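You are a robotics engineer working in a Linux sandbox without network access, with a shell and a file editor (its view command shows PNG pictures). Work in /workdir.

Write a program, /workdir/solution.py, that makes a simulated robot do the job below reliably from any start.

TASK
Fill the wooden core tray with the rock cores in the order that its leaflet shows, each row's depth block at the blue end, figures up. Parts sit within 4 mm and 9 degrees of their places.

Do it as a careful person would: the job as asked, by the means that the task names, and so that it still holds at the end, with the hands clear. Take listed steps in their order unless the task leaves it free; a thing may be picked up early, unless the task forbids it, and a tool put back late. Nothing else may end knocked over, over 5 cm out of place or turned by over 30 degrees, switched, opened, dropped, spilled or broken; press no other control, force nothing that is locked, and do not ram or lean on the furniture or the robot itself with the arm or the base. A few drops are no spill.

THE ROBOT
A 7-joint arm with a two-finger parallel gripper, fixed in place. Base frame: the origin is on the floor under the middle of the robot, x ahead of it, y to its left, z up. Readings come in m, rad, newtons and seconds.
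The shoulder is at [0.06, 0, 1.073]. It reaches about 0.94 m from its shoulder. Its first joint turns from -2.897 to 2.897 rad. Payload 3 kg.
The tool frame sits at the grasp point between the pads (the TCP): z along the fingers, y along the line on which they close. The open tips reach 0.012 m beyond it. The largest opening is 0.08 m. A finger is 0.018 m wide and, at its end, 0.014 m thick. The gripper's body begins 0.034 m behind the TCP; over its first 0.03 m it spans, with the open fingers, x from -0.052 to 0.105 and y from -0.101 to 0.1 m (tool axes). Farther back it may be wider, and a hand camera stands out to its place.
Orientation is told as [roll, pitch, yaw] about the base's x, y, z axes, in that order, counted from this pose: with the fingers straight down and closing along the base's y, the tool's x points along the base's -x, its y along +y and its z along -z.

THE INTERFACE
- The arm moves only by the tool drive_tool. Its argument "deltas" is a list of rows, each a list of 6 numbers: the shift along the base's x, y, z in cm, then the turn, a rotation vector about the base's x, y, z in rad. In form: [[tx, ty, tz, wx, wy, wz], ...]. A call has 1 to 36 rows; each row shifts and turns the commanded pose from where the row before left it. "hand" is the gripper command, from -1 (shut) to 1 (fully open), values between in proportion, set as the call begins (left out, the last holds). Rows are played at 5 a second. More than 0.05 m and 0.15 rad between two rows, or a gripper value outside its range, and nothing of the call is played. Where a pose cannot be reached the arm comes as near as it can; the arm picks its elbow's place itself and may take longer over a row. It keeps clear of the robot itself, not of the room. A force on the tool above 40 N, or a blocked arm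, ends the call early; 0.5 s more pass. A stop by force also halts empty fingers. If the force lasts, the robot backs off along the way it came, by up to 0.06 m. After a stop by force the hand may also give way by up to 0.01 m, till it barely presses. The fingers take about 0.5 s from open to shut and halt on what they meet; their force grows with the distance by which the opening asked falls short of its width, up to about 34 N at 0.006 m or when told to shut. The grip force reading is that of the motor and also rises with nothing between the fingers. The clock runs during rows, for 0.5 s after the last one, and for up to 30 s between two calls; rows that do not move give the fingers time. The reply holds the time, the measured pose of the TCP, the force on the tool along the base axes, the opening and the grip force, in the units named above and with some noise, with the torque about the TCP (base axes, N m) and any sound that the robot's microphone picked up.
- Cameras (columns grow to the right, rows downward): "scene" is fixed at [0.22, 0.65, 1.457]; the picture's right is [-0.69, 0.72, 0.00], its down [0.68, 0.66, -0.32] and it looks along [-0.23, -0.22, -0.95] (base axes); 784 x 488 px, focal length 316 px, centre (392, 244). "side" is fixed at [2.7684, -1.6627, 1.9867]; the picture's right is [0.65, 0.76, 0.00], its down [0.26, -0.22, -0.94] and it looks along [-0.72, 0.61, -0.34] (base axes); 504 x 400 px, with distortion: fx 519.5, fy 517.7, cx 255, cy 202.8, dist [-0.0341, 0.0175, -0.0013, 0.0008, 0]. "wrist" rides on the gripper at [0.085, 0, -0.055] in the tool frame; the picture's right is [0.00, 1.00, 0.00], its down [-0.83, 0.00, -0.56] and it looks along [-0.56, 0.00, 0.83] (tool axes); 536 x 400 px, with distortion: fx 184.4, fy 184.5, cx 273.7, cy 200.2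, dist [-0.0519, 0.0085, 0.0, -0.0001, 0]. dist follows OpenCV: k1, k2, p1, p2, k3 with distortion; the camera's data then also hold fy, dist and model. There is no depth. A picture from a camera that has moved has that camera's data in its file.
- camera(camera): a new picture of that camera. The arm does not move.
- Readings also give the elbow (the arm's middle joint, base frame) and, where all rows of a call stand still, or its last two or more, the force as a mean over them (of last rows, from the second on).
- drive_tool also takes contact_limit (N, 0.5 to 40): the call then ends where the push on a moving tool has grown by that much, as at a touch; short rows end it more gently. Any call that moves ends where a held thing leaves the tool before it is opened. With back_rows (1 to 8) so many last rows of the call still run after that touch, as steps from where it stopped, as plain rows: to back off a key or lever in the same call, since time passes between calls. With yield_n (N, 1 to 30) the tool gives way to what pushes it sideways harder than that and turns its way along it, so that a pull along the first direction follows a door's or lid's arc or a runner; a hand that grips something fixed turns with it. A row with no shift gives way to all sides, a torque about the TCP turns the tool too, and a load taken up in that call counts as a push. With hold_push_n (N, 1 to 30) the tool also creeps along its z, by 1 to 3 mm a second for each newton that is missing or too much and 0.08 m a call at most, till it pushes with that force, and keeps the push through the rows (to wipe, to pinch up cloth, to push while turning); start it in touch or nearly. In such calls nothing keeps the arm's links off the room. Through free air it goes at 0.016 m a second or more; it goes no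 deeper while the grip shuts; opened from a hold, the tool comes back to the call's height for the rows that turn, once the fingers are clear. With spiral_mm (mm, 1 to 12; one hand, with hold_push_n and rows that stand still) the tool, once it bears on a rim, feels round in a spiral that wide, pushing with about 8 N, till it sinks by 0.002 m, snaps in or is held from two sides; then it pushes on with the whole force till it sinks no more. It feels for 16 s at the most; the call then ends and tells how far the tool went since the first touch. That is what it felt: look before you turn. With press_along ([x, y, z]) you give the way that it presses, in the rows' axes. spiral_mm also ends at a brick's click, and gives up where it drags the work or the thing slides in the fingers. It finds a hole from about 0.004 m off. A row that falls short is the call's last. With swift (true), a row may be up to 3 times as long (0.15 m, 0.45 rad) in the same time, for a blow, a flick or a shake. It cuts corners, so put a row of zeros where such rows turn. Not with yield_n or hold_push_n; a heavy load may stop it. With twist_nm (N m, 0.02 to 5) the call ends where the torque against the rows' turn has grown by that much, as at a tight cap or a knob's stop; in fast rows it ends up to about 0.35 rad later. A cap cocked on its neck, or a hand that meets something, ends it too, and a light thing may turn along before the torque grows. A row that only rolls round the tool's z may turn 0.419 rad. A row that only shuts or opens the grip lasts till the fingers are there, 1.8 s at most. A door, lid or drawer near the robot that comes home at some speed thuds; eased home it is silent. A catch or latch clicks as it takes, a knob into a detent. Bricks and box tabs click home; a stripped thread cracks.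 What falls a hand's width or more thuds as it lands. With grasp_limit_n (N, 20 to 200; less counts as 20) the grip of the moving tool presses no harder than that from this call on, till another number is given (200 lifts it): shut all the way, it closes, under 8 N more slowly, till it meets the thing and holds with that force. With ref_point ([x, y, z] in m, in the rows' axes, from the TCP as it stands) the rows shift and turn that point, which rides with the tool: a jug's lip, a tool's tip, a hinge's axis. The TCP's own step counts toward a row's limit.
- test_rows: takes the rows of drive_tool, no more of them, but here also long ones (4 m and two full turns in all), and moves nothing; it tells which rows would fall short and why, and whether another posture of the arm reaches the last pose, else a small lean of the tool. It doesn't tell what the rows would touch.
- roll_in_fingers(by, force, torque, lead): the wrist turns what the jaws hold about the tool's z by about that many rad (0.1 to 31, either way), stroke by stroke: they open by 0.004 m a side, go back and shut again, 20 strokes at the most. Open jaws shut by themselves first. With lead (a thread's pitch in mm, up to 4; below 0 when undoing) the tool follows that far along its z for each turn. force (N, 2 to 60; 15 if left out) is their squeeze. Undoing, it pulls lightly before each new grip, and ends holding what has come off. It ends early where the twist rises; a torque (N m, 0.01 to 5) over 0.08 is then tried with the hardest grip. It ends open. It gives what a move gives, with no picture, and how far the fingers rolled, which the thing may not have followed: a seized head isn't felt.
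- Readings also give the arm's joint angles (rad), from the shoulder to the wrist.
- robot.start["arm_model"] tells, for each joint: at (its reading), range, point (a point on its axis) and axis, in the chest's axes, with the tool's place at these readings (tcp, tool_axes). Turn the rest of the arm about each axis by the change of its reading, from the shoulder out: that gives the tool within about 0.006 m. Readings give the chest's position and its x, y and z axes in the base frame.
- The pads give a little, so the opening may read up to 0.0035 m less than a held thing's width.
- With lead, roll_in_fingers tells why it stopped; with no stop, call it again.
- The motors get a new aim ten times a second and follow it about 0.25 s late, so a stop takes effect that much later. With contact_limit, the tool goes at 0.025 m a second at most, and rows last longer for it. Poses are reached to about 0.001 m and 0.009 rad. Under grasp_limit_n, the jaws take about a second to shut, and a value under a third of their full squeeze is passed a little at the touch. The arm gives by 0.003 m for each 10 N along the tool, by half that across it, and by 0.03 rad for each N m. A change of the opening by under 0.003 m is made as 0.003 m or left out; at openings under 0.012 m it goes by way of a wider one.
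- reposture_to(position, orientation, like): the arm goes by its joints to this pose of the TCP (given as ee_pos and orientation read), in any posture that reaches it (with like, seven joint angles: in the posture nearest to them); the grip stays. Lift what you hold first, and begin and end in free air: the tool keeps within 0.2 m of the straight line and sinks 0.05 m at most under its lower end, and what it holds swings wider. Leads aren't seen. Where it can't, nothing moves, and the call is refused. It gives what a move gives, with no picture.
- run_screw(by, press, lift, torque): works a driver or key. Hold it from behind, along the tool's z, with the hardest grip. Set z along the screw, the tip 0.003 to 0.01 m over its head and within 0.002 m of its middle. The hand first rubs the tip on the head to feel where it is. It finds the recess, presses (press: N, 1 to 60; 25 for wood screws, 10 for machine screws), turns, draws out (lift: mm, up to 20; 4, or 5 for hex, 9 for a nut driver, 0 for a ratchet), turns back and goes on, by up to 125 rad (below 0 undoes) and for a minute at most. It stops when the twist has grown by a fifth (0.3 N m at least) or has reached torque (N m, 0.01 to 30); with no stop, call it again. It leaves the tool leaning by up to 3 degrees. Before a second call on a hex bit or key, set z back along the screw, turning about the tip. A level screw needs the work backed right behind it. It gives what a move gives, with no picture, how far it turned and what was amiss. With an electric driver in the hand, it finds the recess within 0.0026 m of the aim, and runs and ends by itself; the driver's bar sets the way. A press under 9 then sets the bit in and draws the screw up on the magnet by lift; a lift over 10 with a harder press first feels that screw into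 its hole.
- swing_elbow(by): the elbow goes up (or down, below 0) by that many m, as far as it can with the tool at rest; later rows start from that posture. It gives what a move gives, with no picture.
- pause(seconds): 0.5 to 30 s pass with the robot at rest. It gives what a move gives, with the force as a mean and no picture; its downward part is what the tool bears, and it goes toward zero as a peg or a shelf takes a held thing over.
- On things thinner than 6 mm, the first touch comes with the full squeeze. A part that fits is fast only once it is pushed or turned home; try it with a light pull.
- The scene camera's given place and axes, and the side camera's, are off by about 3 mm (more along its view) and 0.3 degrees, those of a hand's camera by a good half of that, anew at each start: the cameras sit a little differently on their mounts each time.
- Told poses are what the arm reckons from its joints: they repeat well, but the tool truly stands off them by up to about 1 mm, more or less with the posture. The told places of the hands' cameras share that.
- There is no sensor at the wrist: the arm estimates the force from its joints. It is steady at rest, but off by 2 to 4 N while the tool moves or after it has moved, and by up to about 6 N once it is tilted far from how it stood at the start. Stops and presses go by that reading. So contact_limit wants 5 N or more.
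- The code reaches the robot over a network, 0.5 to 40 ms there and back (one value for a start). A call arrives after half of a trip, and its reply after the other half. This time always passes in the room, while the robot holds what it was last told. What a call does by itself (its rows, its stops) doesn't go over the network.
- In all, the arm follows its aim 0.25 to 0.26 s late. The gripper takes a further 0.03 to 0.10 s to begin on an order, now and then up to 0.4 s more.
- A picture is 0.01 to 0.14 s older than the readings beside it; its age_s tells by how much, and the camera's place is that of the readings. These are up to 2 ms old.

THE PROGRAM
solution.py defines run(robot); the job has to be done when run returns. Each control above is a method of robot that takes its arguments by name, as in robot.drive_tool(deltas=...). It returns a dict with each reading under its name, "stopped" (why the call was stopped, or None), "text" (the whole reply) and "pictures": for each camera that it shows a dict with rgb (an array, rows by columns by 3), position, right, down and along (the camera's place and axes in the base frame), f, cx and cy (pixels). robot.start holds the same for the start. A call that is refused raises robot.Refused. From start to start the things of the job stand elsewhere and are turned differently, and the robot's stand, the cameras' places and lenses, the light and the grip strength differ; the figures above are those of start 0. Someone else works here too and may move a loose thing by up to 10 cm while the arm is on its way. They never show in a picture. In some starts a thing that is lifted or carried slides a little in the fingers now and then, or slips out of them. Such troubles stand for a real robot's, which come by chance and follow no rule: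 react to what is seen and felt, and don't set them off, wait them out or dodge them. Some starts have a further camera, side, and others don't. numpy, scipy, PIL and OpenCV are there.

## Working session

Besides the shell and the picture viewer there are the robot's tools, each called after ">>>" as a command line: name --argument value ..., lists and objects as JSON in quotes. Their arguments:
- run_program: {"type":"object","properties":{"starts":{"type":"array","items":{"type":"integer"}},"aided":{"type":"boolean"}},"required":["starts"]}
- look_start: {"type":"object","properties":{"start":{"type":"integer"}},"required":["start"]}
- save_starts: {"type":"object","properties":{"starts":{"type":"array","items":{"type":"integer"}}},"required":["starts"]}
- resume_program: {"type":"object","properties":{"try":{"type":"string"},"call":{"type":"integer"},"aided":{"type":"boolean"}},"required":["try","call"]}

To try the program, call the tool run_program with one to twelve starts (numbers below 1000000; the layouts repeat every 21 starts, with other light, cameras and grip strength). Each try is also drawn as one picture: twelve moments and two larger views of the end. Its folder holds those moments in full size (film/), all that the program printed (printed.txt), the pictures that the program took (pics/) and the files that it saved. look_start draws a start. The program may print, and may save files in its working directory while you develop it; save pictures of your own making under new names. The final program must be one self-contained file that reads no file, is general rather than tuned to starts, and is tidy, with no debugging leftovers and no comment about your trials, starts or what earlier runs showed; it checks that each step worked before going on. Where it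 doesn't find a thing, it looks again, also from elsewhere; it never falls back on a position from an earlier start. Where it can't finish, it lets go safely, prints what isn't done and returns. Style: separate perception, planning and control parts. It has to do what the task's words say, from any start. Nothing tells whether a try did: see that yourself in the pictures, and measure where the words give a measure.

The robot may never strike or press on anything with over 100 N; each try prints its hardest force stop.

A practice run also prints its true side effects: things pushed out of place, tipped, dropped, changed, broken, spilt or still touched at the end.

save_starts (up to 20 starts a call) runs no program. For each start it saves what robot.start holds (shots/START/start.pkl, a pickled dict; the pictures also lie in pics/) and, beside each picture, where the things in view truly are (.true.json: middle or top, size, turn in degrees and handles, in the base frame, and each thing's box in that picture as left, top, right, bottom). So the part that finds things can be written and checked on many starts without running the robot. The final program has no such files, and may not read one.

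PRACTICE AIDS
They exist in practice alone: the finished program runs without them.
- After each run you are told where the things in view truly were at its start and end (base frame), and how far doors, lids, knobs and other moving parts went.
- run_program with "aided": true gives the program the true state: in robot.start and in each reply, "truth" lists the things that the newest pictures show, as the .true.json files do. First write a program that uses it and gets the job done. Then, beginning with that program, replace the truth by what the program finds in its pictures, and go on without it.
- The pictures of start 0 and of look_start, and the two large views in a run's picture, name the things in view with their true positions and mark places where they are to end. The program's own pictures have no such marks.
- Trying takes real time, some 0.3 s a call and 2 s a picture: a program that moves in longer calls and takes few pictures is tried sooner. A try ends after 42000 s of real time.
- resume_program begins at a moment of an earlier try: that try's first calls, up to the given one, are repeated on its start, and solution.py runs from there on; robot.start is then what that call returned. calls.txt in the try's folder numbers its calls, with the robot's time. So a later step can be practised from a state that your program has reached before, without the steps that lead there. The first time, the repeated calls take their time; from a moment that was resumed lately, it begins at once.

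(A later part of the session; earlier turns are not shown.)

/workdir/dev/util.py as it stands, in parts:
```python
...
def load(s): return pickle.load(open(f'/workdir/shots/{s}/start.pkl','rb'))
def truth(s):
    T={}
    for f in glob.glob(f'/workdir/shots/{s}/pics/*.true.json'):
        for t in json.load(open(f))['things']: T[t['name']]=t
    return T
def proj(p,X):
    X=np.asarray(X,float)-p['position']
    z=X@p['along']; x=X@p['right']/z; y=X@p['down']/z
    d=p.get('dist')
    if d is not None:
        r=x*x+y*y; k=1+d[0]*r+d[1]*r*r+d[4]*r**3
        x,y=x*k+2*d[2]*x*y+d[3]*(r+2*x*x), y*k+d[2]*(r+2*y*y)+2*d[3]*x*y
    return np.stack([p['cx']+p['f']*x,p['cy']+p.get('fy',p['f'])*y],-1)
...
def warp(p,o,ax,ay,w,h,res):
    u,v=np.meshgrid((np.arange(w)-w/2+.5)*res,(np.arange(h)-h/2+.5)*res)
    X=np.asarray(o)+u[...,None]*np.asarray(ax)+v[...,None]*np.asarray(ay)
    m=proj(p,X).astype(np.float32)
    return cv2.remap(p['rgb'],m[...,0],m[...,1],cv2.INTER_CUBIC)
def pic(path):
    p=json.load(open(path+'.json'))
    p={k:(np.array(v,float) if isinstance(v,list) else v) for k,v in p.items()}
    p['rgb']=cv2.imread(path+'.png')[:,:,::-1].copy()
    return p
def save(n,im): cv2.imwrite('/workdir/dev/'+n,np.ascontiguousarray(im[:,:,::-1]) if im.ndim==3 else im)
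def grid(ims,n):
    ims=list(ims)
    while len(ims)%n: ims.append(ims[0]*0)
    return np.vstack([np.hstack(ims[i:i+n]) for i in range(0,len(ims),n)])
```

>>> run_program --starts '[1]' --aided true

```text
start 1: the program ran to its end; ended at 27 s after 23 calls; force stops 0; side effects: none; picture: runs/004_start1/film.png
truly, at the start (base frame, m): red depth block middle [0.304, 0.191, 0.759], turned 2.0 degrees; long sandstone core middle [0.018, 0.612, 0.766], turned -45.0 degrees; short sandstone core middle [0.432, 0.104, 0.758], turned -86.0 degrees; medium sandstone core middle [0.355, 0.669, 0.758], turned -73.0 degrees; medium limestone core middle [0.145, 0.583, 0.766], turned -45.0 degrees; yellow depth block middle [0.15, 0.389, 0.759], turned 139.0 degrees; short limestone core middle [0.046, 0.484, 0.766], turned -45.0 degrees; long limestone core middle [0.644, 0.179, 0.766], turned -30.0 degrees; short schist core middle [0.067, 0.661, 0.766], turned -45.0 degrees; long schist core middle [0.376, 0.127, 0.758], turned -157.0 degrees; white depth block middle [0.09, 0.391, 0.759], turned -136.0 degrees; long basalt core middle [0.599, 0.352, 0.763], turned 93.0 degrees; short basalt core middle [0.095, 0.534, 0.766], turned -45.0 degrees; short granite core middle [0.549, 0.234, 0.766], turned -30.0 degrees; long granite core middle [-0.032, 0.562, 0.766], turned -45.0 degrees; gneiss core middle [0.307, 0.768, 0.758], turned -157.0 degrees
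truly, at the end (base frame, m): red depth block middle [0.304, 0.191, 0.759], turned 2.0 degrees; long sandstone core middle [0.018, 0.612, 0.766], turned -45.0 degrees; short sandstone core middle [0.432, 0.104, 0.758], turned -86.0 degrees; medium sandstone core middle [0.355, 0.669, 0.758], turned -73.0 degrees; medium limestone core middle [0.145, 0.583, 0.766], turned -45.0 degrees; yellow depth block middle [0.15, 0.389, 0.759], turned 139.0 degrees; short limestone core middle [0.046, 0.484, 0.766], turned -45.0 degrees; long limestone core middle [0.644, 0.179, 0.766], turned -30.0 degrees; short schist core middle [0.067, 0.661, 0.766], turned -45.0 degrees; long schist core middle [0.376, 0.127, 0.758], turned -157.0 degrees; white depth block middle [0.09, 0.391, 0.759], turned -136.0 degrees; long basalt core middle [0.599, 0.352, 0.763], turned 93.0 degrees; short basalt core middle [0.095, 0.534, 0.766], turned -45.0 degrees; short granite core middle [0.549, 0.234, 0.766], turned -30.0 degrees; long granite core middle [-0.032, 0.562, 0.766], turned -45.0 degrees; gneiss core middle [0.307, 0.768, 0.758], turned -157.0 degrees
0.191 m and 0.0 rad; no clear posture reaches the last pose from here)', 'truth': [{'name': 'red depth block', 'centre': [0.304, 0.191, 0.759], 'size': [0.036, 0.018, 0.038], 'yaw': 2.0, 'tilt': 0, 'foot_top_z': [0.74, 0.778]}, {'name': 'long sandstone core', 'centre': [0.018, 0.612, 0.766], 'size': [0.095, 0.036, 0.036], 'yaw': -45.0, 'tilt': 0, 'foot_top_z': [0.748, 0.784]}, {'name': 'short sandstone core', 'centre': [0.432, 0.104, 0.758], 'size': [0.04, 0.036, 0.036], 'yaw': -86.0, 'tilt': 45, 'foot_top_z': [0.733, 0.783]}, {'name': 'medium sandstone core', 'centre': [0.355, 0.669, 0.758], 'size': [0.065, 0.036, 0.036], 'yaw':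 -73.0, 'tilt': 0, 'foot_top_z': [0.74, 0.776]}, {'name': 'medium limestone core', 'centre': [0.145, 0.583, 0.766], 'size': [0.072, 0.036, 0.036], 'yaw': -45.0, 'tilt': 0, 'foot_top_z': [0.748, 0.784]}, {'name': 'yellow depth block', 'centre': [0.15, 0.389, 0.759], 'size': [0.036, 0.018, 0.038], 'yaw': 139.0, 'tilt': 0, 'foot_top_z': [0.74, 0.778]}, {'name': 'short limestone core', 'centre': [0.046, 0.484, 0.766], 'size': [0.048, 0.036, 0.036], 'yaw': -45.0, 'tilt': 0, 'foot_top_z': [0.748, 0.784]}, {'name': 'long limestone core', 'centre': [0.644, 0.179, 0.766], 'size': [0.096, 0.036, 0.036], 'yaw': -30.0, 'tilt': 0, 'foot_top_z': [0.748, 0.784]}, {'name': 'short schist core', 'centre': [0.067, 0.661, 0.766], 'size': [0.048, 0.036, 0.036], 'yaw': -45.0, 'tilt': 0, 'foot_top_z': [0.748, 0.784]}, {'name': 'long schist core', 'centre': [0.376, 0.127, 0.758], 'size': [0.08, 0.036, 0.036], 'yaw': -157.0, 'tilt': 0, 'foot_top_z': [0.74, 0.776]}, {'name': 'white depth block', 'centre': [0.09, 0.391, 0.759], 'size': [0.036, 0.018, 0.038], 'yaw': -136.0, 'tilt': 0, 'foot_top_z': [0.74, 0.778]}, {'name': 'long basalt core', 'centre': [0.599, 0.352, 0.763], 'size': [0.068, 0.036, 0.036], 'yaw': 93.0, 'tilt': 9, 'foot_top_z': [0.739, 0.787]}, {'name': 'short basalt core', 'centre': [0.095, 0.534, 0.766], 'size': [0.04, 0.036, 0.036], 'yaw': -45.0, 'tilt': 0, 'foot_top_z': [0.748, 0.784]}, {'name': 'short granite core', 'centre': [0.549, 0.234, 0.766], 'size': [0.04, 0.036, 0.036], 'yaw': -30.0, 'tilt': 0, 'foot_top_z': [0.748, 0.784]}, {'name': 'long granite core', 'centre': [-0.032, 0.562, 0.766], 'size': [0.072, 0.036, 0.036], 'yaw': -45.0, 'tilt': 0, 'foot_top_z': [0.748, 0.784]}, {'name': 'gneiss core', 'centre': [0.307, 0.768, 0.758], 'size': [0.052, 0.036, 0.036], 'yaw': -157.0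, 'tilt': 0, 'foot_top_z': [0.74, 0.776]}], 'pictures': {}}
```

```bash
cd /workdir && ls runs/004_start1 runs/004_start1/pics | head -70; cut -c1-700 runs/004_start1/printed.txt; cut -c1-200 runs/004_start1/calls.txt | head -8
```

```text
runs/004_start1:
calls.txt
film
film.png
pics
printed.txt
solution.py

runs/004_start1/pics:
000_scene.json
000_scene.png
000_side.json
000_side.png
000_wrist.json
000_wrist.png
003_wrist.json
003_wrist.png
005_wrist.json
005_wrist.png
008_wrist.json
008_wrist.png
010_wrist.json
010_wrist.png
012_wrist.json
012_wrist.png
015_wrist.json
015_wrist.png
017_wrist.json
017_wrist.png
020_wrist.json
020_wrist.png
022_wrist.json
022_wrist.png
024_wrist.json
024_wrist.png
027_scene.json
027_scene.png
['Refused', 'start']
clock: 0.8
ee_pos: [0.3475, 0.3384, 1.0699]
orientation: [0.0, 0.0, 0.0]
ft_force: [-3.3, 0.9, 0.6]
wrist_torque: [-0.08, -0.41, 0.01]
finger_gap: 0.08
gripper_force: 0.1
joint angles: [0.86, -0.307, 0.007, 2.407, 0.002, 1.044, 0.866]
elbow: [0.0478, -0.013, 1.3991]
joints allow a turn about the tool's z of: [1.222, -5.236]
chest position: [-0.0, 0.0001, 1.0731]
chest axes: [[1.0, 0.0, 0.0], [0.0, 1.0, 0.0], [0.0, 0.0, 1.0]]
dict_keys(['stopped', 'text', 'clock', 'ee_pos', 'orientation', 'ft_force', 'wrist_torque', 'finger_gap', 'gripper_force', 'joint angles', 'elbow', "joints allow a turn about the tool's z of", 'chest position', 'chest axes', 'truth', 'pictures']) dict_keys([])
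taken dict_keys(['stopped', 'text', 'taken', 'truth', 'pictures']) dict_keys(['wrist'])
{'stopped': None, 'text': 'would fall short: row 1 (row 1: the arm is stretched; short by 0.191 m and 0.0 rad; no clear posture reaches the last pose from here)', 'would fall short': 'row 1 (row 1: the arm is stretched; short by 0.191 m and 0.0 rad; no clear posture reaches the last pose from here)', 'truth': [{'name': 'red depth block', 'centre': [0.304, 0.191, 0.759], 'size': [0.036, 0.018, 0.038], 'yaw': 2.0, 'tilt': 0, 'foot_top_z': [0.74, 0.778]}, {'name': 'long sandstone core', 'centre': [0.018, 0.612, 0.766], 'size': [0.095, 0.036, 0.036], 'yaw': -45.0, 'tilt': 0, 'foot_top_z': [0.748, 0.784]}, {'name': 'short sandstone core', 'centre': [0.432, 0.104, 0.758], 'size': [0.04, 0.036, 0.0
1 0.8 s drive_tool
2 3.1 s drive_tool
3 3.2 s camera
4 4.9 s drive_tool
5 5.0 s camera
6 7.1 s drive_tool
7 7.2 s camera
8 9.1 s drive_tool
```

View /workdir/runs/004_start1/film.png

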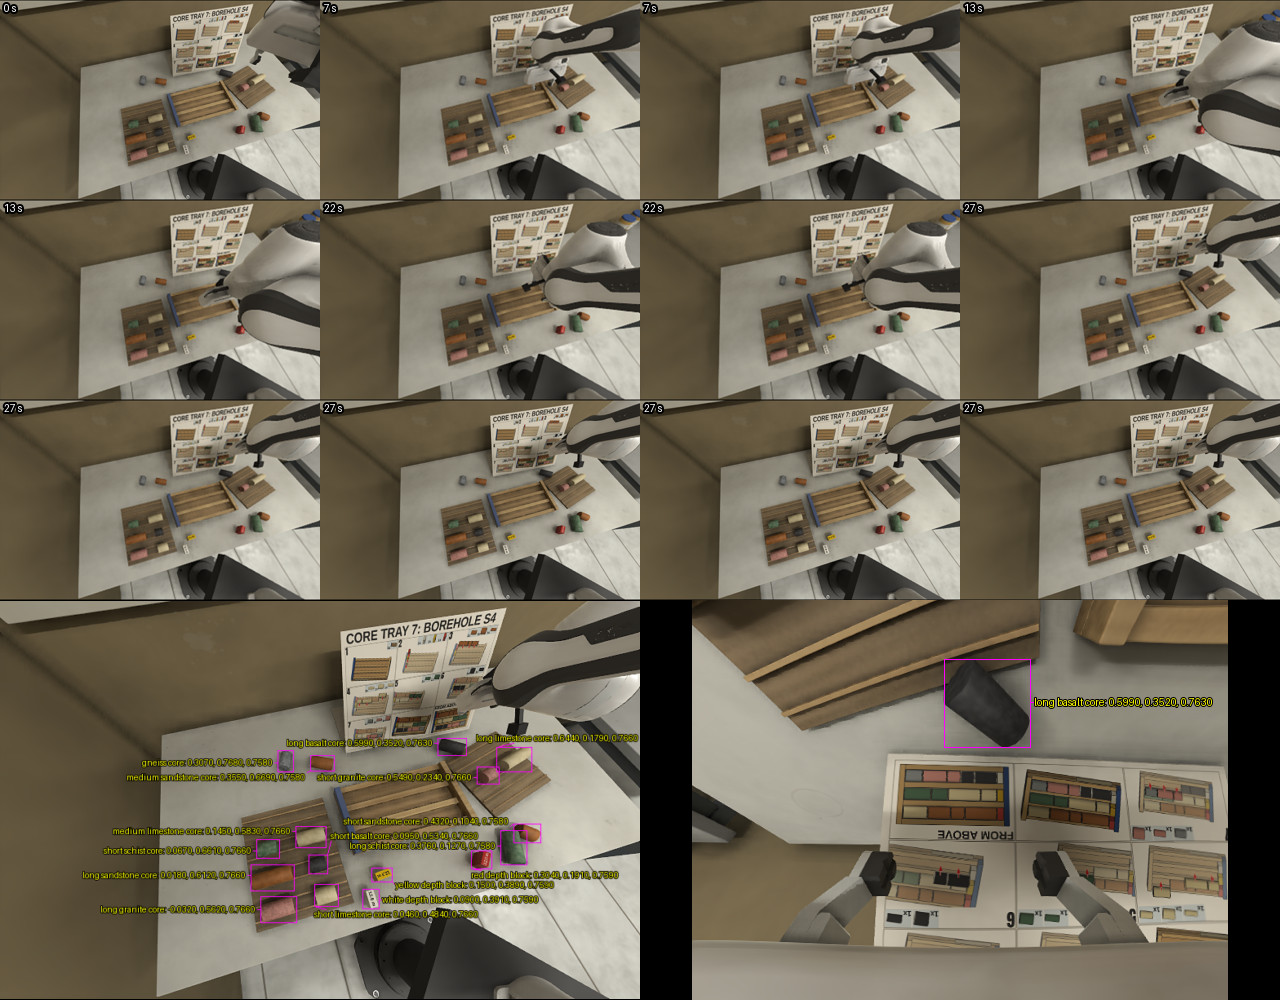

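```bash
cd /workdir/dev && python3 -c "
from util import *
P=[pic(f'../runs/004_start1/pics/{n:03d}_wrist') for n in (3,5,8,10,12,15,17,20,22)]
save('t.png',grid([p['rgb'] for p in P],3))
p=pic('../runs/004_start1/pics/024_wrist')
save('l.png',cv2.resize(p['rgb'][150:250,190:440][::-1,::-1],None,fx=6,fy=6,interpolation=cv2.INTER_CUBIC))
"; ls ../runs/004_start1/film
```

```text
00_0s.png
01_7s.png
02_7s.png
03_13s.png
04_13s.png
05_22s.png
06_22s.png
07_27s.png
08_27s.png
09_27s.png
10_27s.png
11_27s.png
```

View /workdir/dev/t.png

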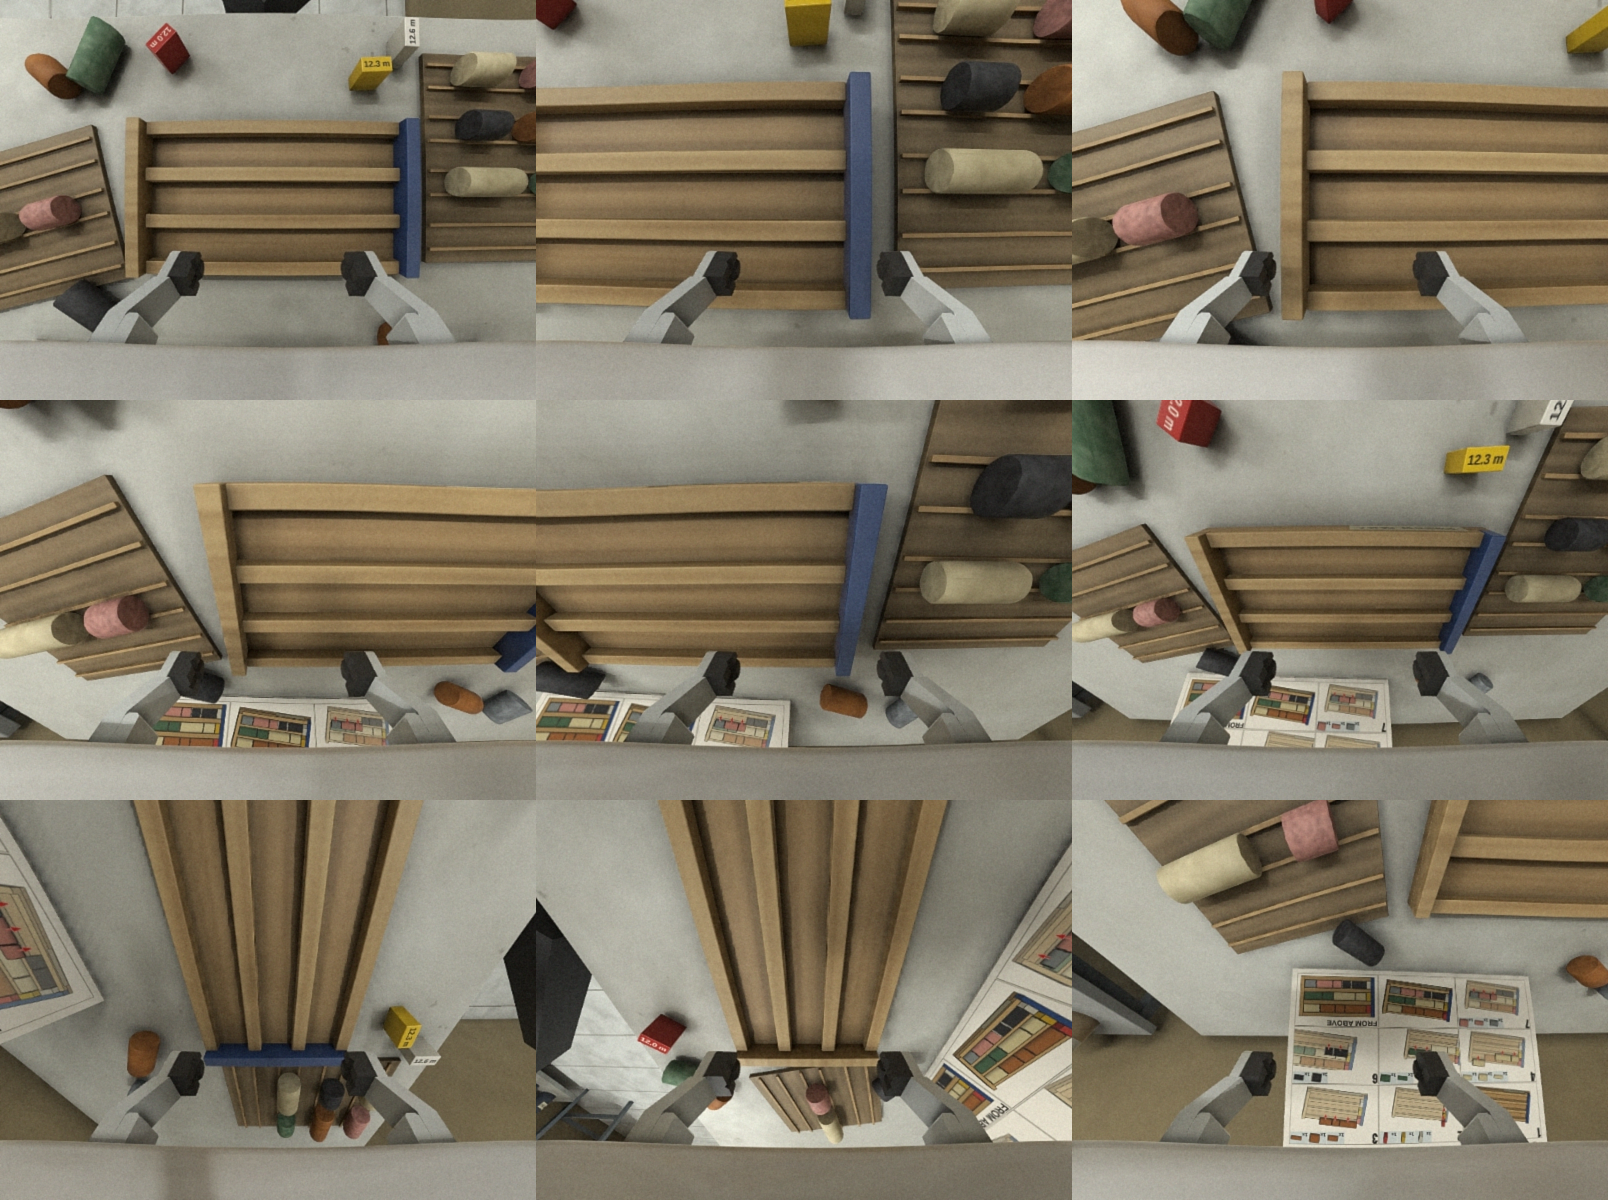

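View /workdir/dev/l.png

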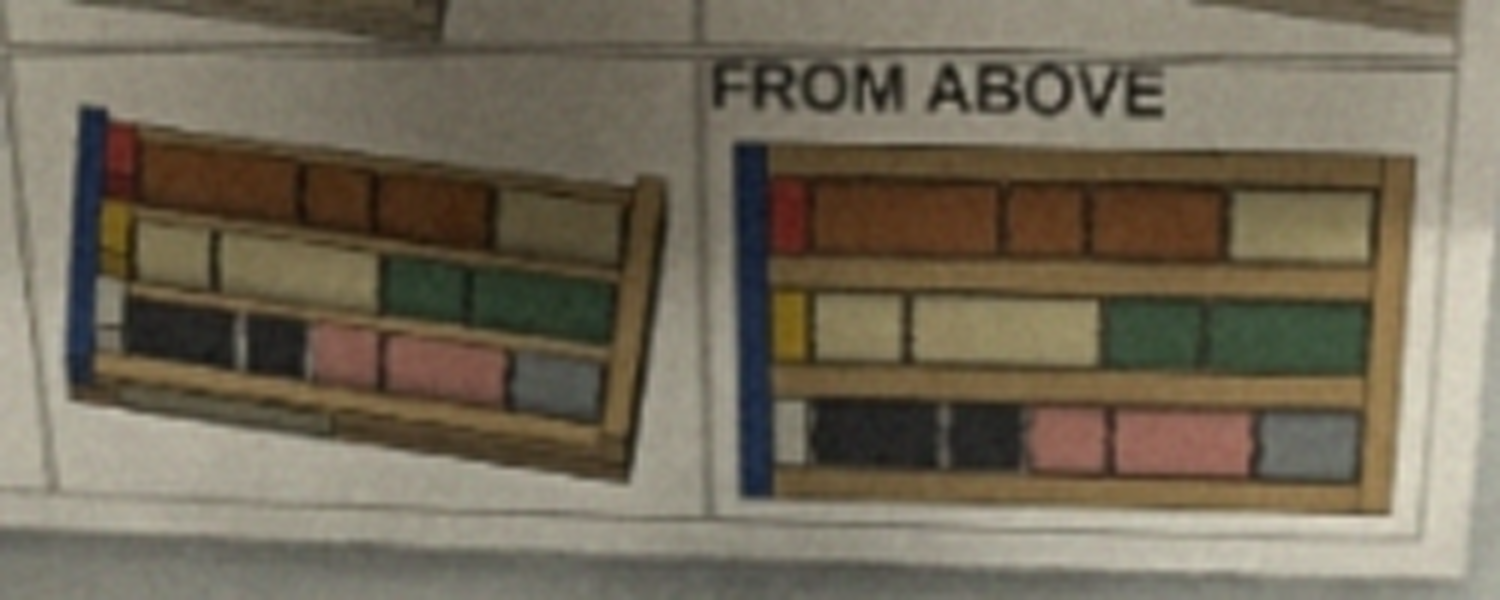

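```bash
cd /workdir/dev
cat > geo0.py <<'EOF'
import numpy as np, cv2
from scipy.spatial.transform import Rotation as Rot
from scipy.optimize import least_squares
from util import *
def rot(v): return Rot.from_rotvec(v).as_matrix()
def boxhit(lo,hi,o,d):
    with np.errstate(all='ignore'):
        a=(lo-o)/d; b=(hi-o)/d
    n=np.minimum(a,b).max(-1); f=np.maximum(a,b).min(-1)
    return np.where((n<f)&(f>0),n,np.inf)
def corr(p,c):
    q=dict(p); R=np.stack([p['right'],p['down'],p['along']],1)
    q['position']=p['position']+R@c[:3]; R=R@rot(c[3:6]); q['right'],q['down'],q['along']=R.T
    if len(c)>6: q['cx']=p['cx']+c[6]*1000; q['cy']=p['cy']+c[7]*1000
    if len(c)>8: q['f']=p['f']*(1+c[8]); q['fy']=p['fy']*(1+c[9]); q['dist']=p['dist']+np.array([c[10],c[11],0,0,0])
    return q
def search(img,uv,n,rad):
    s=np.arange(-rad-1,rad+1.01,.5); t=np.stack([-n[:,1],n[:,0]],1)
    pr=0
    for k in (-1,0,1):
        m=(uv[:,None]+n[:,None]*s[None,:,None]+t[:,None]*k).astype(np.float32)
        pr=pr+cv2.remap(img,m[...,0],m[...,1],cv2.INTER_CUBIC)/3
    g=np.linalg.norm(pr[:,2:]-pr[:,:-2],axis=-1); s=s[1:-1]
    pk=(g[:,1:-1]>=g[:,2:])&(g[:,1:-1]>=g[:,:-2])
    sc=g[:,1:-1]*pk*np.exp(-.5*(s[1:-1]/rad*1.5)**2)
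    i=sc.argmax(1)+1; r=np.arange(len(i))
    a,b,c=g[r,i-1],g[r,i],g[r,i+1]
    off=s[i]+.5*np.clip(.5*(a-c)/np.minimum(a-2*b+c,-1e-6),-1,1)
    return off,b*(sc.max(1)>0)
EOF
cat > fit_tray.py <<'EOF'
from geo0 import *
import sys
P=[pic(f'../runs/004_start1/pics/{n:03d}_wrist') for n in (3,5,8,10,12,15,17,20,22,24)]
names='x y yaw L pitch dw ew zf zd ze W cx cy cz rx ry rz u v f fy k1 k2'.split()
x=np.array([.3458,.4166,-np.pi/4,.301,.056,.016,.016,.75,.765,.78,.184]+[0.]*12)
def boxes(x):
    L,pi,dw,ew,zf,zd,ze,W=x[3:11]
    B=[([-L/2,-W/2,.74],[L/2,W/2,zf])]
    for k in (-1.5,-.5,.5,1.5): B.append(([-L/2,max(k*pi-dw/2,-1) if k>-1 else -W/2,zf],[L/2,k*pi+dw/2 if k<1 else W/2,zd]))
    B.append(([-L/2-ew,-W/2,.74],[-L/2,W/2,ze]));B.append(([L/2,-W/2,.74],[L/2+ew,W/2,ze]))
    return np.array(B)
def edges(x):
    B=boxes(x);E=[]
    for lo,hi in B[1:5]:
        for y in (lo[1],hi[1]): E.append(([lo[0],y,hi[2]],[hi[0],y,hi[2]],40))
        for xx in (lo[0],hi[0]): E.append(([xx,lo[1],hi[2]],[xx,hi[1],hi[2]],3))
    for lo,hi in B[5:]:
        for xx in (lo[0],hi[0]): E.append(([xx,lo[1],hi[2]],[xx,hi[1],hi[2]],40))
        for y in (lo[1],hi[1]): E.append(([lo[0],y,hi[2]],[hi[0],y,hi[2]],4))
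    for k in range(3): E.append(([B[0,0,0],B[1+k,1,1],x[7]],[B[0,0,0],B[2+k,0,1],x[7]],8))
    X=[];T=[]
    for a,b,n in E:
        a=np.array(a);b=np.array(b);s=(np.arange(n)+1)/(n+1)
        X.append(a+s[:,None]*(b-a));T.append(np.tile((b-a)/np.linalg.norm(b-a),(n,1)))
    return np.vstack(X),np.vstack(T)
def W(x,X): return X@rot([0,0,x[2]]).T+[x[0],x[1],0]
for nfree in (17,19,23):
  for rad in (5,4,3,2,2,2):
    X,T=edges(x);M=[]
    for p in P:
        q=corr(p,x[11:]); o=(q['position']-[x[0],x[1],0])@rot([0,0,x[2]])
        d=X-o; vis=np.ones(len(X),bool)
        for lo,hi in boxes(x): vis&=boxhit(lo+1e-4,hi-1e-4,o,d)>1
        uv=proj(q,W(x,X)); t=proj(q,W(x,X+T*1e-4))-uv; t/=np.linalg.norm(t,axis=1)[:,None]; n=np.stack([t[:,1],-t[:,0]],1)
        dd=W(x,X)-q['position']
        vis&=(dd@q['along']>.4*np.linalg.norm(dd,axis=1))&(uv[:,0]>5)&(uv[:,0]<530)&(uv[:,1]>5)&(uv[:,1]<335)&~((uv[:,1]>245)&(abs(abs(uv[:,0]-273)-125)<65))
        i=np.where(vis)[0]; off,g=search(p['rgb'].astype(np.float32),uv[i],n[i],rad); k=g>10
        M.append((i[k],uv[i[k]]+n[i[k]]*off[k,None],n[i[k]]))
    def res(y):
        z=x.copy();z[:nfree]=y; Xw=W(z,edges(z)[0])
        return np.concatenate([((proj(corr(p,z[11:]),Xw[i])-m)*n).sum(1) for p,(i,m,n) in zip(P,M)])
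    r=least_squares(res,x[:nfree],loss='cauchy',f_scale=.4,x_scale=.001); x[:nfree]=r.x
  print(len(r.fun),np.median(abs(r.fun)),' '.join(f'{n}={v*1000:.2f}' for n,v in zip(names,x)))
for s in range(0,21,5):
    d=load(s);m=d['arm_model'];R=np.array(m['tool_axes']).T;p=d['pictures']['wrist']
    print(((p['position']-d['ee_pos'])@R).round(4),(p['along']@R).round(4),(p['right']@R).round(4))
EOF
python3 fit_tray.py
```

```text
3182 0.1593733795040186 x=342.87 y=413.62 yaw=-785.34 L=300.47 pitch=55.13 dw=15.42 ew=15.48 zf=755.89 zd=768.13 ze=780.53 W=180.41 cx=0.09 cy=-1.19 cz=-0.87 rx=-1.26 ry=-1.56 rz=0.91 u=0.00 v=0.00 f=0.00 fy=0.00 k1=0.00 k2=0.00
3180 0.1591250078690501 x=342.87 y=413.62 yaw=-785.23 L=300.45 pitch=55.12 dw=15.41 ew=15.47 zf=755.87 zd=768.19 ze=780.53 W=180.40 cx=-0.20 cy=-1.30 cz=-0.79 rx=1.33 ry=-2.63 rz=0.92 u=-0.54 v=-0.64 f=0.00 fy=0.00 k1=0.00 k2=0.00
3177 0.15166134816433774 x=342.87 y=413.61 yaw=-785.28 L=300.41 pitch=55.11 dw=15.41 ew=15.46 zf=755.89 zd=768.21 ze=780.54 W=180.38 cx=-0.21 cy=-1.28 cz=-0.50 rx=1.92 ry=-2.81 rz=0.97 u=-0.59 v=-0.73 f=-1.22 fy=-2.09 k1=-0.06 k2=0.05
[ 0.0845  0.0009 -0.0557] [-5.623e-01 -1.000e-04  8.270e-01] [9.e-04 1.e+00 8.e-04]
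[ 0.0842  0.0009 -0.0557] [-5.627e-01  2.000e-04  8.266e-01] [6.e-04 1.e+00 1.e-04]
[ 0.0845  0.0009 -0.0555] [-5.625e-01 -7.000e-04  8.268e-01] [9.0e-04 1.0e+00 1.4e-03]
[ 0.0848  0.0009 -0.0553] [-0.5635  0.001   0.826 ] [ 8.e-04  1.e+00 -7.e-04]
[ 0.0845  0.001  -0.0552] [-5.620e-01  6.000e-04  8.272e-01] [0.001 1.    0.   ]
```

```bash
cd /workdir/dev && python3 -c "
from geo0 import *
p=pic('../runs/004_start1/pics/003_wrist')
p.update(position=np.array([.0845,.0009,-.0556]),right=np.array([.0008,1,.0005]),along=np.array([-.5625,0,.8268]),down=np.array([-.8268,.001,-.5625]))
q=corr(p,np.array([-.2,-1.3,-.79,1.33,-2.63,.92,-.54,-.64])/1000)
print(q['position'])
im=warp(q,[.009,0,-.015],[0,1,0],[0,0,-1],1600,700,.0001)
for y in range(0,1600,100): cv2.line(im,(y,0),(y,700),(0,255,0) if y!=800 else (255,0,0),1)
for z in range(0,700,100): cv2.line(im,(0,z),(1600,z),(0,255,0) if z!=200 else (255,0,0),1)
z=cv2.resize(p['rgb'][235:360,70:470],None,fx=4,fy=4,interpolation=cv2.INTER_CUBIC)
save('t.png',np.vstack([im,z]))
ims=[]
for s in range(21):
    p=load(s)['pictures']['scene']
    T=truth(s); b=np.mean([t['centre'] for t in T.values()],0); a=np.arctan2(b[1],b[0]-.06)-.12
    e=np.array([np.cos(a),np.sin(a),0])
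    im=warp(p,np.array([.06,0,.74])+e*.55,[e[1],-e[0],0],-e,400,230,.0045)
    cv2.putText(im,str(s),(5,20),0,.7,(255,0,0),2);ims.append(im)
save('l.png',grid(ims,4))
"
```

```text
[ 0.08601906  0.0006987  -0.05552202]
```

View /workdir/dev/t.png

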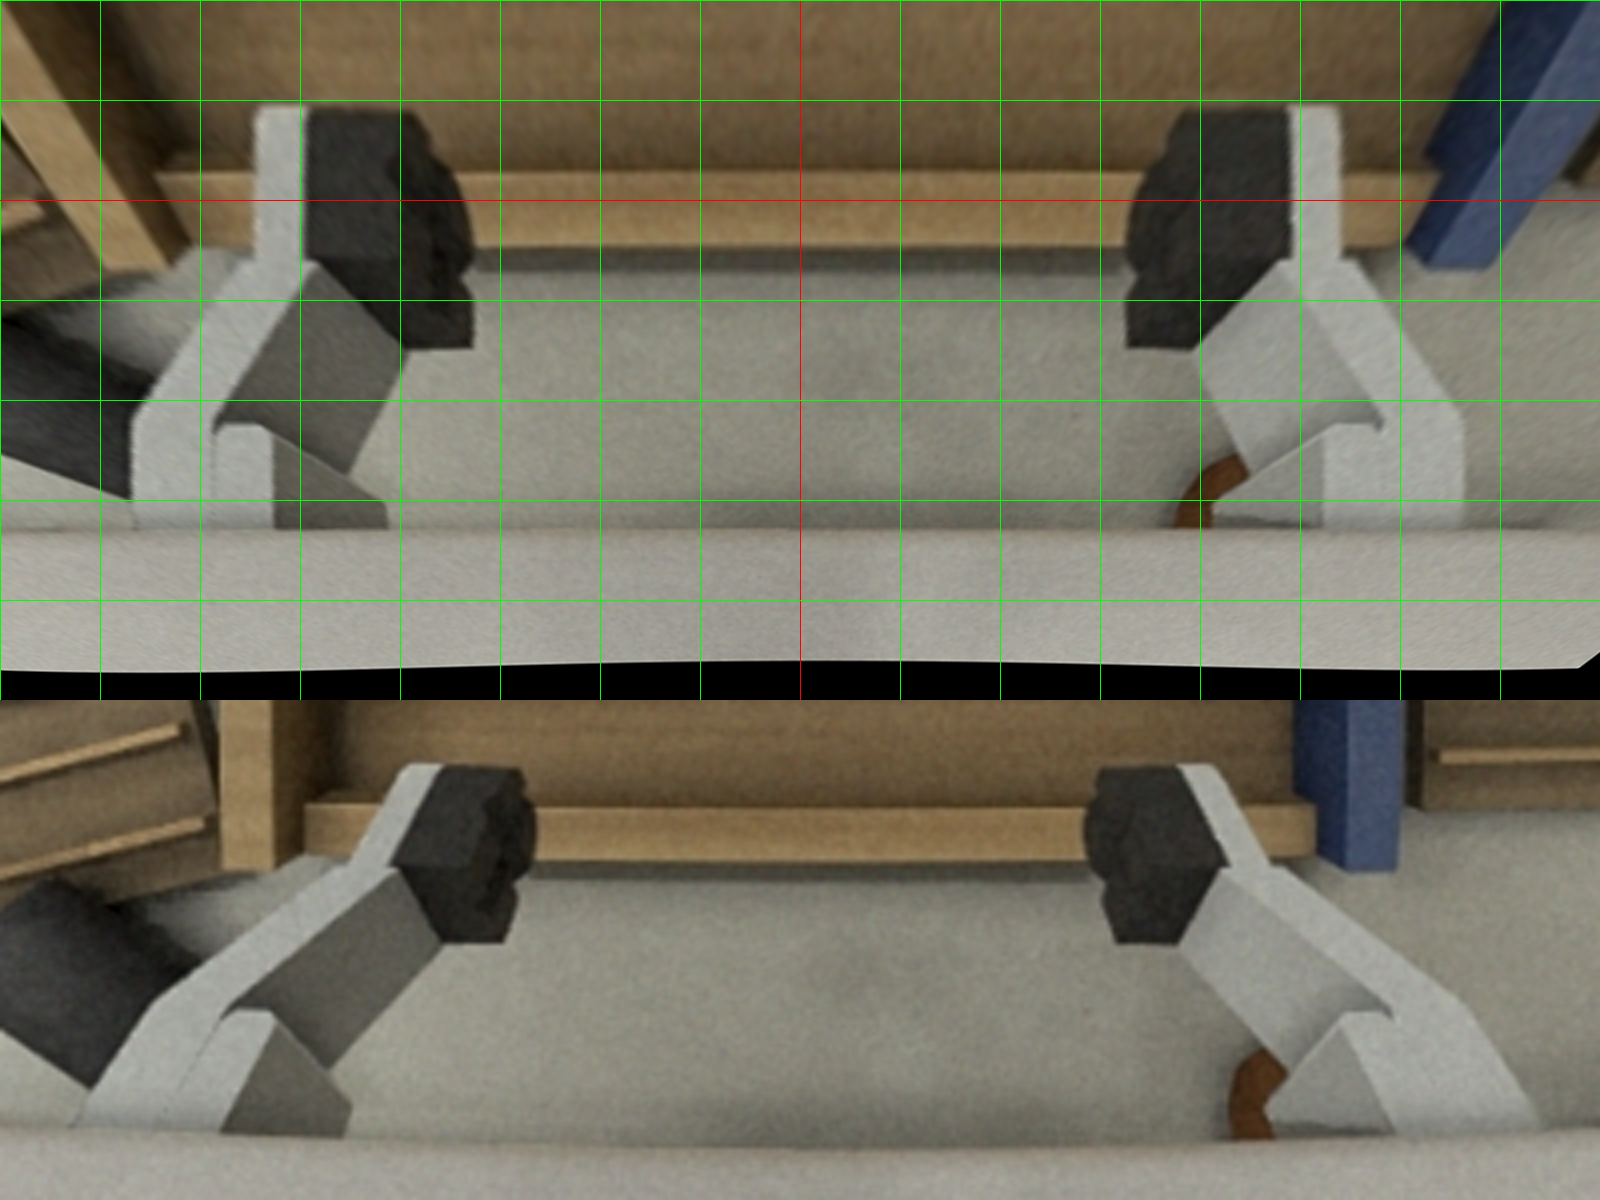

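View /workdir/dev/l.png

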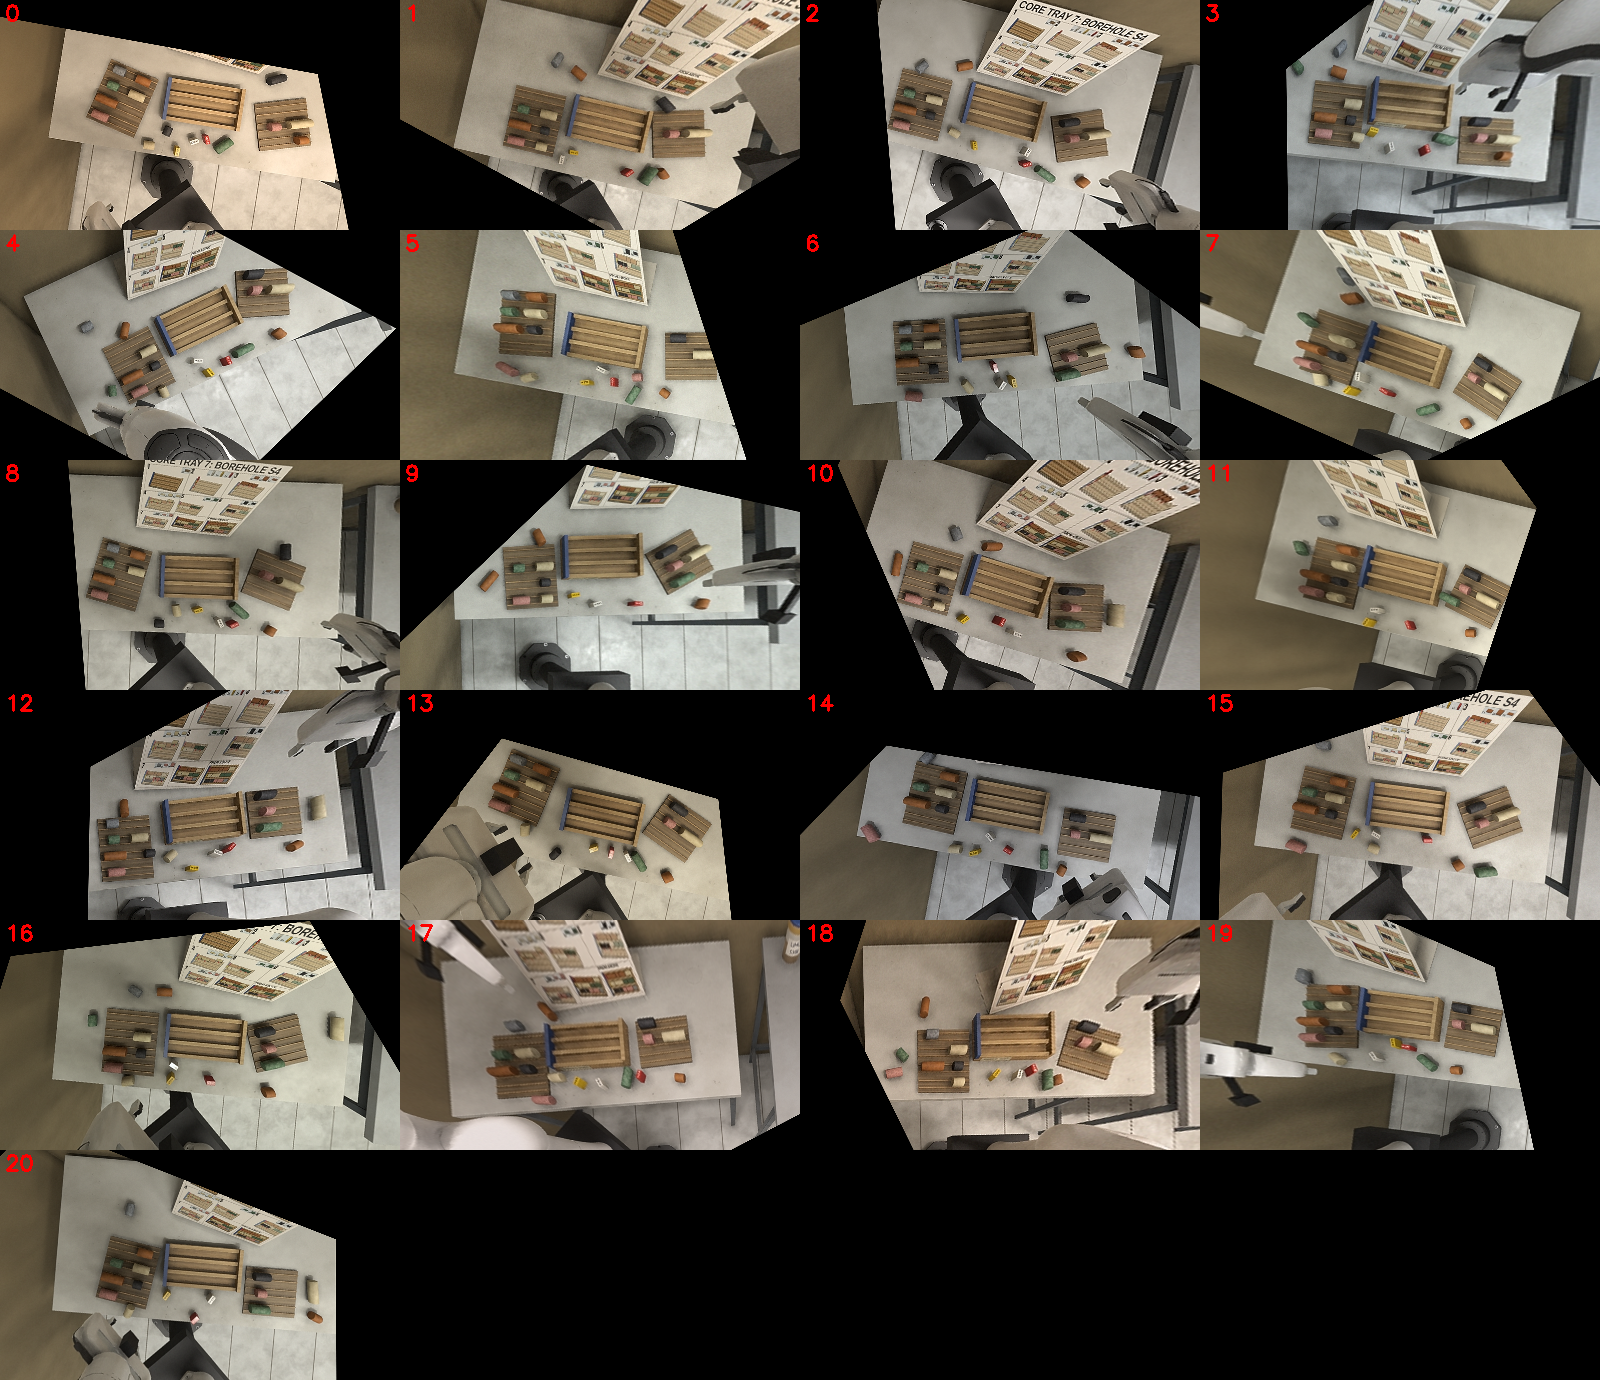

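```bash
cd /workdir/dev
python3 -c "
from util import *
def poly(t):
    a=np.radians(t['yaw']);u=np.array([np.cos(a),np.sin(a)]);v=np.array([-u[1],u[0]]);h=np.array(t['size'][:2])/2
    return np.array(t['centre'][:2]),u,v,h
def pts(t):
    c,u,v,h=poly(t);s=np.linspace(-1,1,30)[:,None]
    return np.vstack([c+u*h[0]*s+v*h[1],c+u*h[0]*s-v*h[1],c+u*h[0]+v*h[1]*s,c-u*h[0]+v*h[1]*s])
for s in range(21):
    T=truth(s)
    for n,t in T.items():
        r=np.hypot(t['centre'][0]-.06,t['centre'][1]);a=np.degrees(np.arctan2(t['centre'][1],t['centre'][0]-.06))
        if r>.785 or r<.31: print(s,n,round(r,3),'axis-radial',round((t['yaw']-a+90)%180-90),t['centre'][2])
    N=list(T)
    for i,n in enumerate(N):
        for m in N[:i]:
            d=np.linalg.norm(pts(T[n])[:,None]-pts(T[m]),axis=-1).min()
            if d<.021: print('      ',s,'close',n,m,round(d*1000))
ims=[]
for s,b in ((19,(420,40,580,200)),(6,(130,0,290,160)),(3,(120,80,280,240)),(9,(20,70,180,230)),(7,(0,80,160,240)),(11,(200,0,360,160))):
    ims.append(cv2.resize(load(s)['pictures']['scene']['rgb'][b[1]:b[3],b[0]:b[2]],None,fx=3,fy=3,interpolation=cv2.INTER_CUBIC))
save('t.png',grid(ims,3))
"
```

```text
0 gneiss core 0.823 axis-radial 41 0.766
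1 red depth block 0.31 axis-radial -36 0.759
1 gneiss core 0.807 axis-radial -49 0.758
       1 close long schist core short sandstone core 0
2 gneiss core 0.835 axis-radial -71 0.762
3 short schist core 0.885 axis-radial 6 0.758
3 gneiss core 0.875 axis-radial -62 0.758
4 long limestone core 0.854 axis-radial -64 0.766
4 long basalt core 0.878 axis-radial -72 0.766
4 short granite core 0.812 axis-radial -71 0.766
4 gneiss core 0.803 axis-radial 81 0.758
5 gneiss core 0.82 axis-radial 60 0.766
       5 close short granite core long schist core 15
6 long basalt core 0.817 axis-radial -71 0.758
       6 close white depth block yellow depth block 20
7 long schist core 0.291 axis-radial -41 0.758
7 gneiss core 0.849 axis-radial 17 0.758
       7 close long granite core short limestone core 17
9 gneiss core 0.879 axis-radial -48 0.758
10 white depth block 0.3 axis-radial 77 0.759
11 short schist core 0.785 axis-radial -15 0.758
11 gneiss core 0.838 axis-radial 71 0.758
12 yellow depth block 0.265 axis-radial 70 0.759
       12 close gneiss core medium sandstone core 20
13 gneiss core 0.82 axis-radial 43 0.766
       13 close white depth block long schist core 2
14 gneiss core 0.816 axis-radial -59 0.762
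15 gneiss core 0.879 axis-radial 62 0.758
16 long limestone core 0.822 axis-radial 44 0.758
16 gneiss core 0.796 axis-radial 35 0.758
       18 close long schist core short sandstone core 1
19 gneiss core 0.888 axis-radial -24 0.762
20 gneiss core 0.853 axis-radial -34 0.758
```

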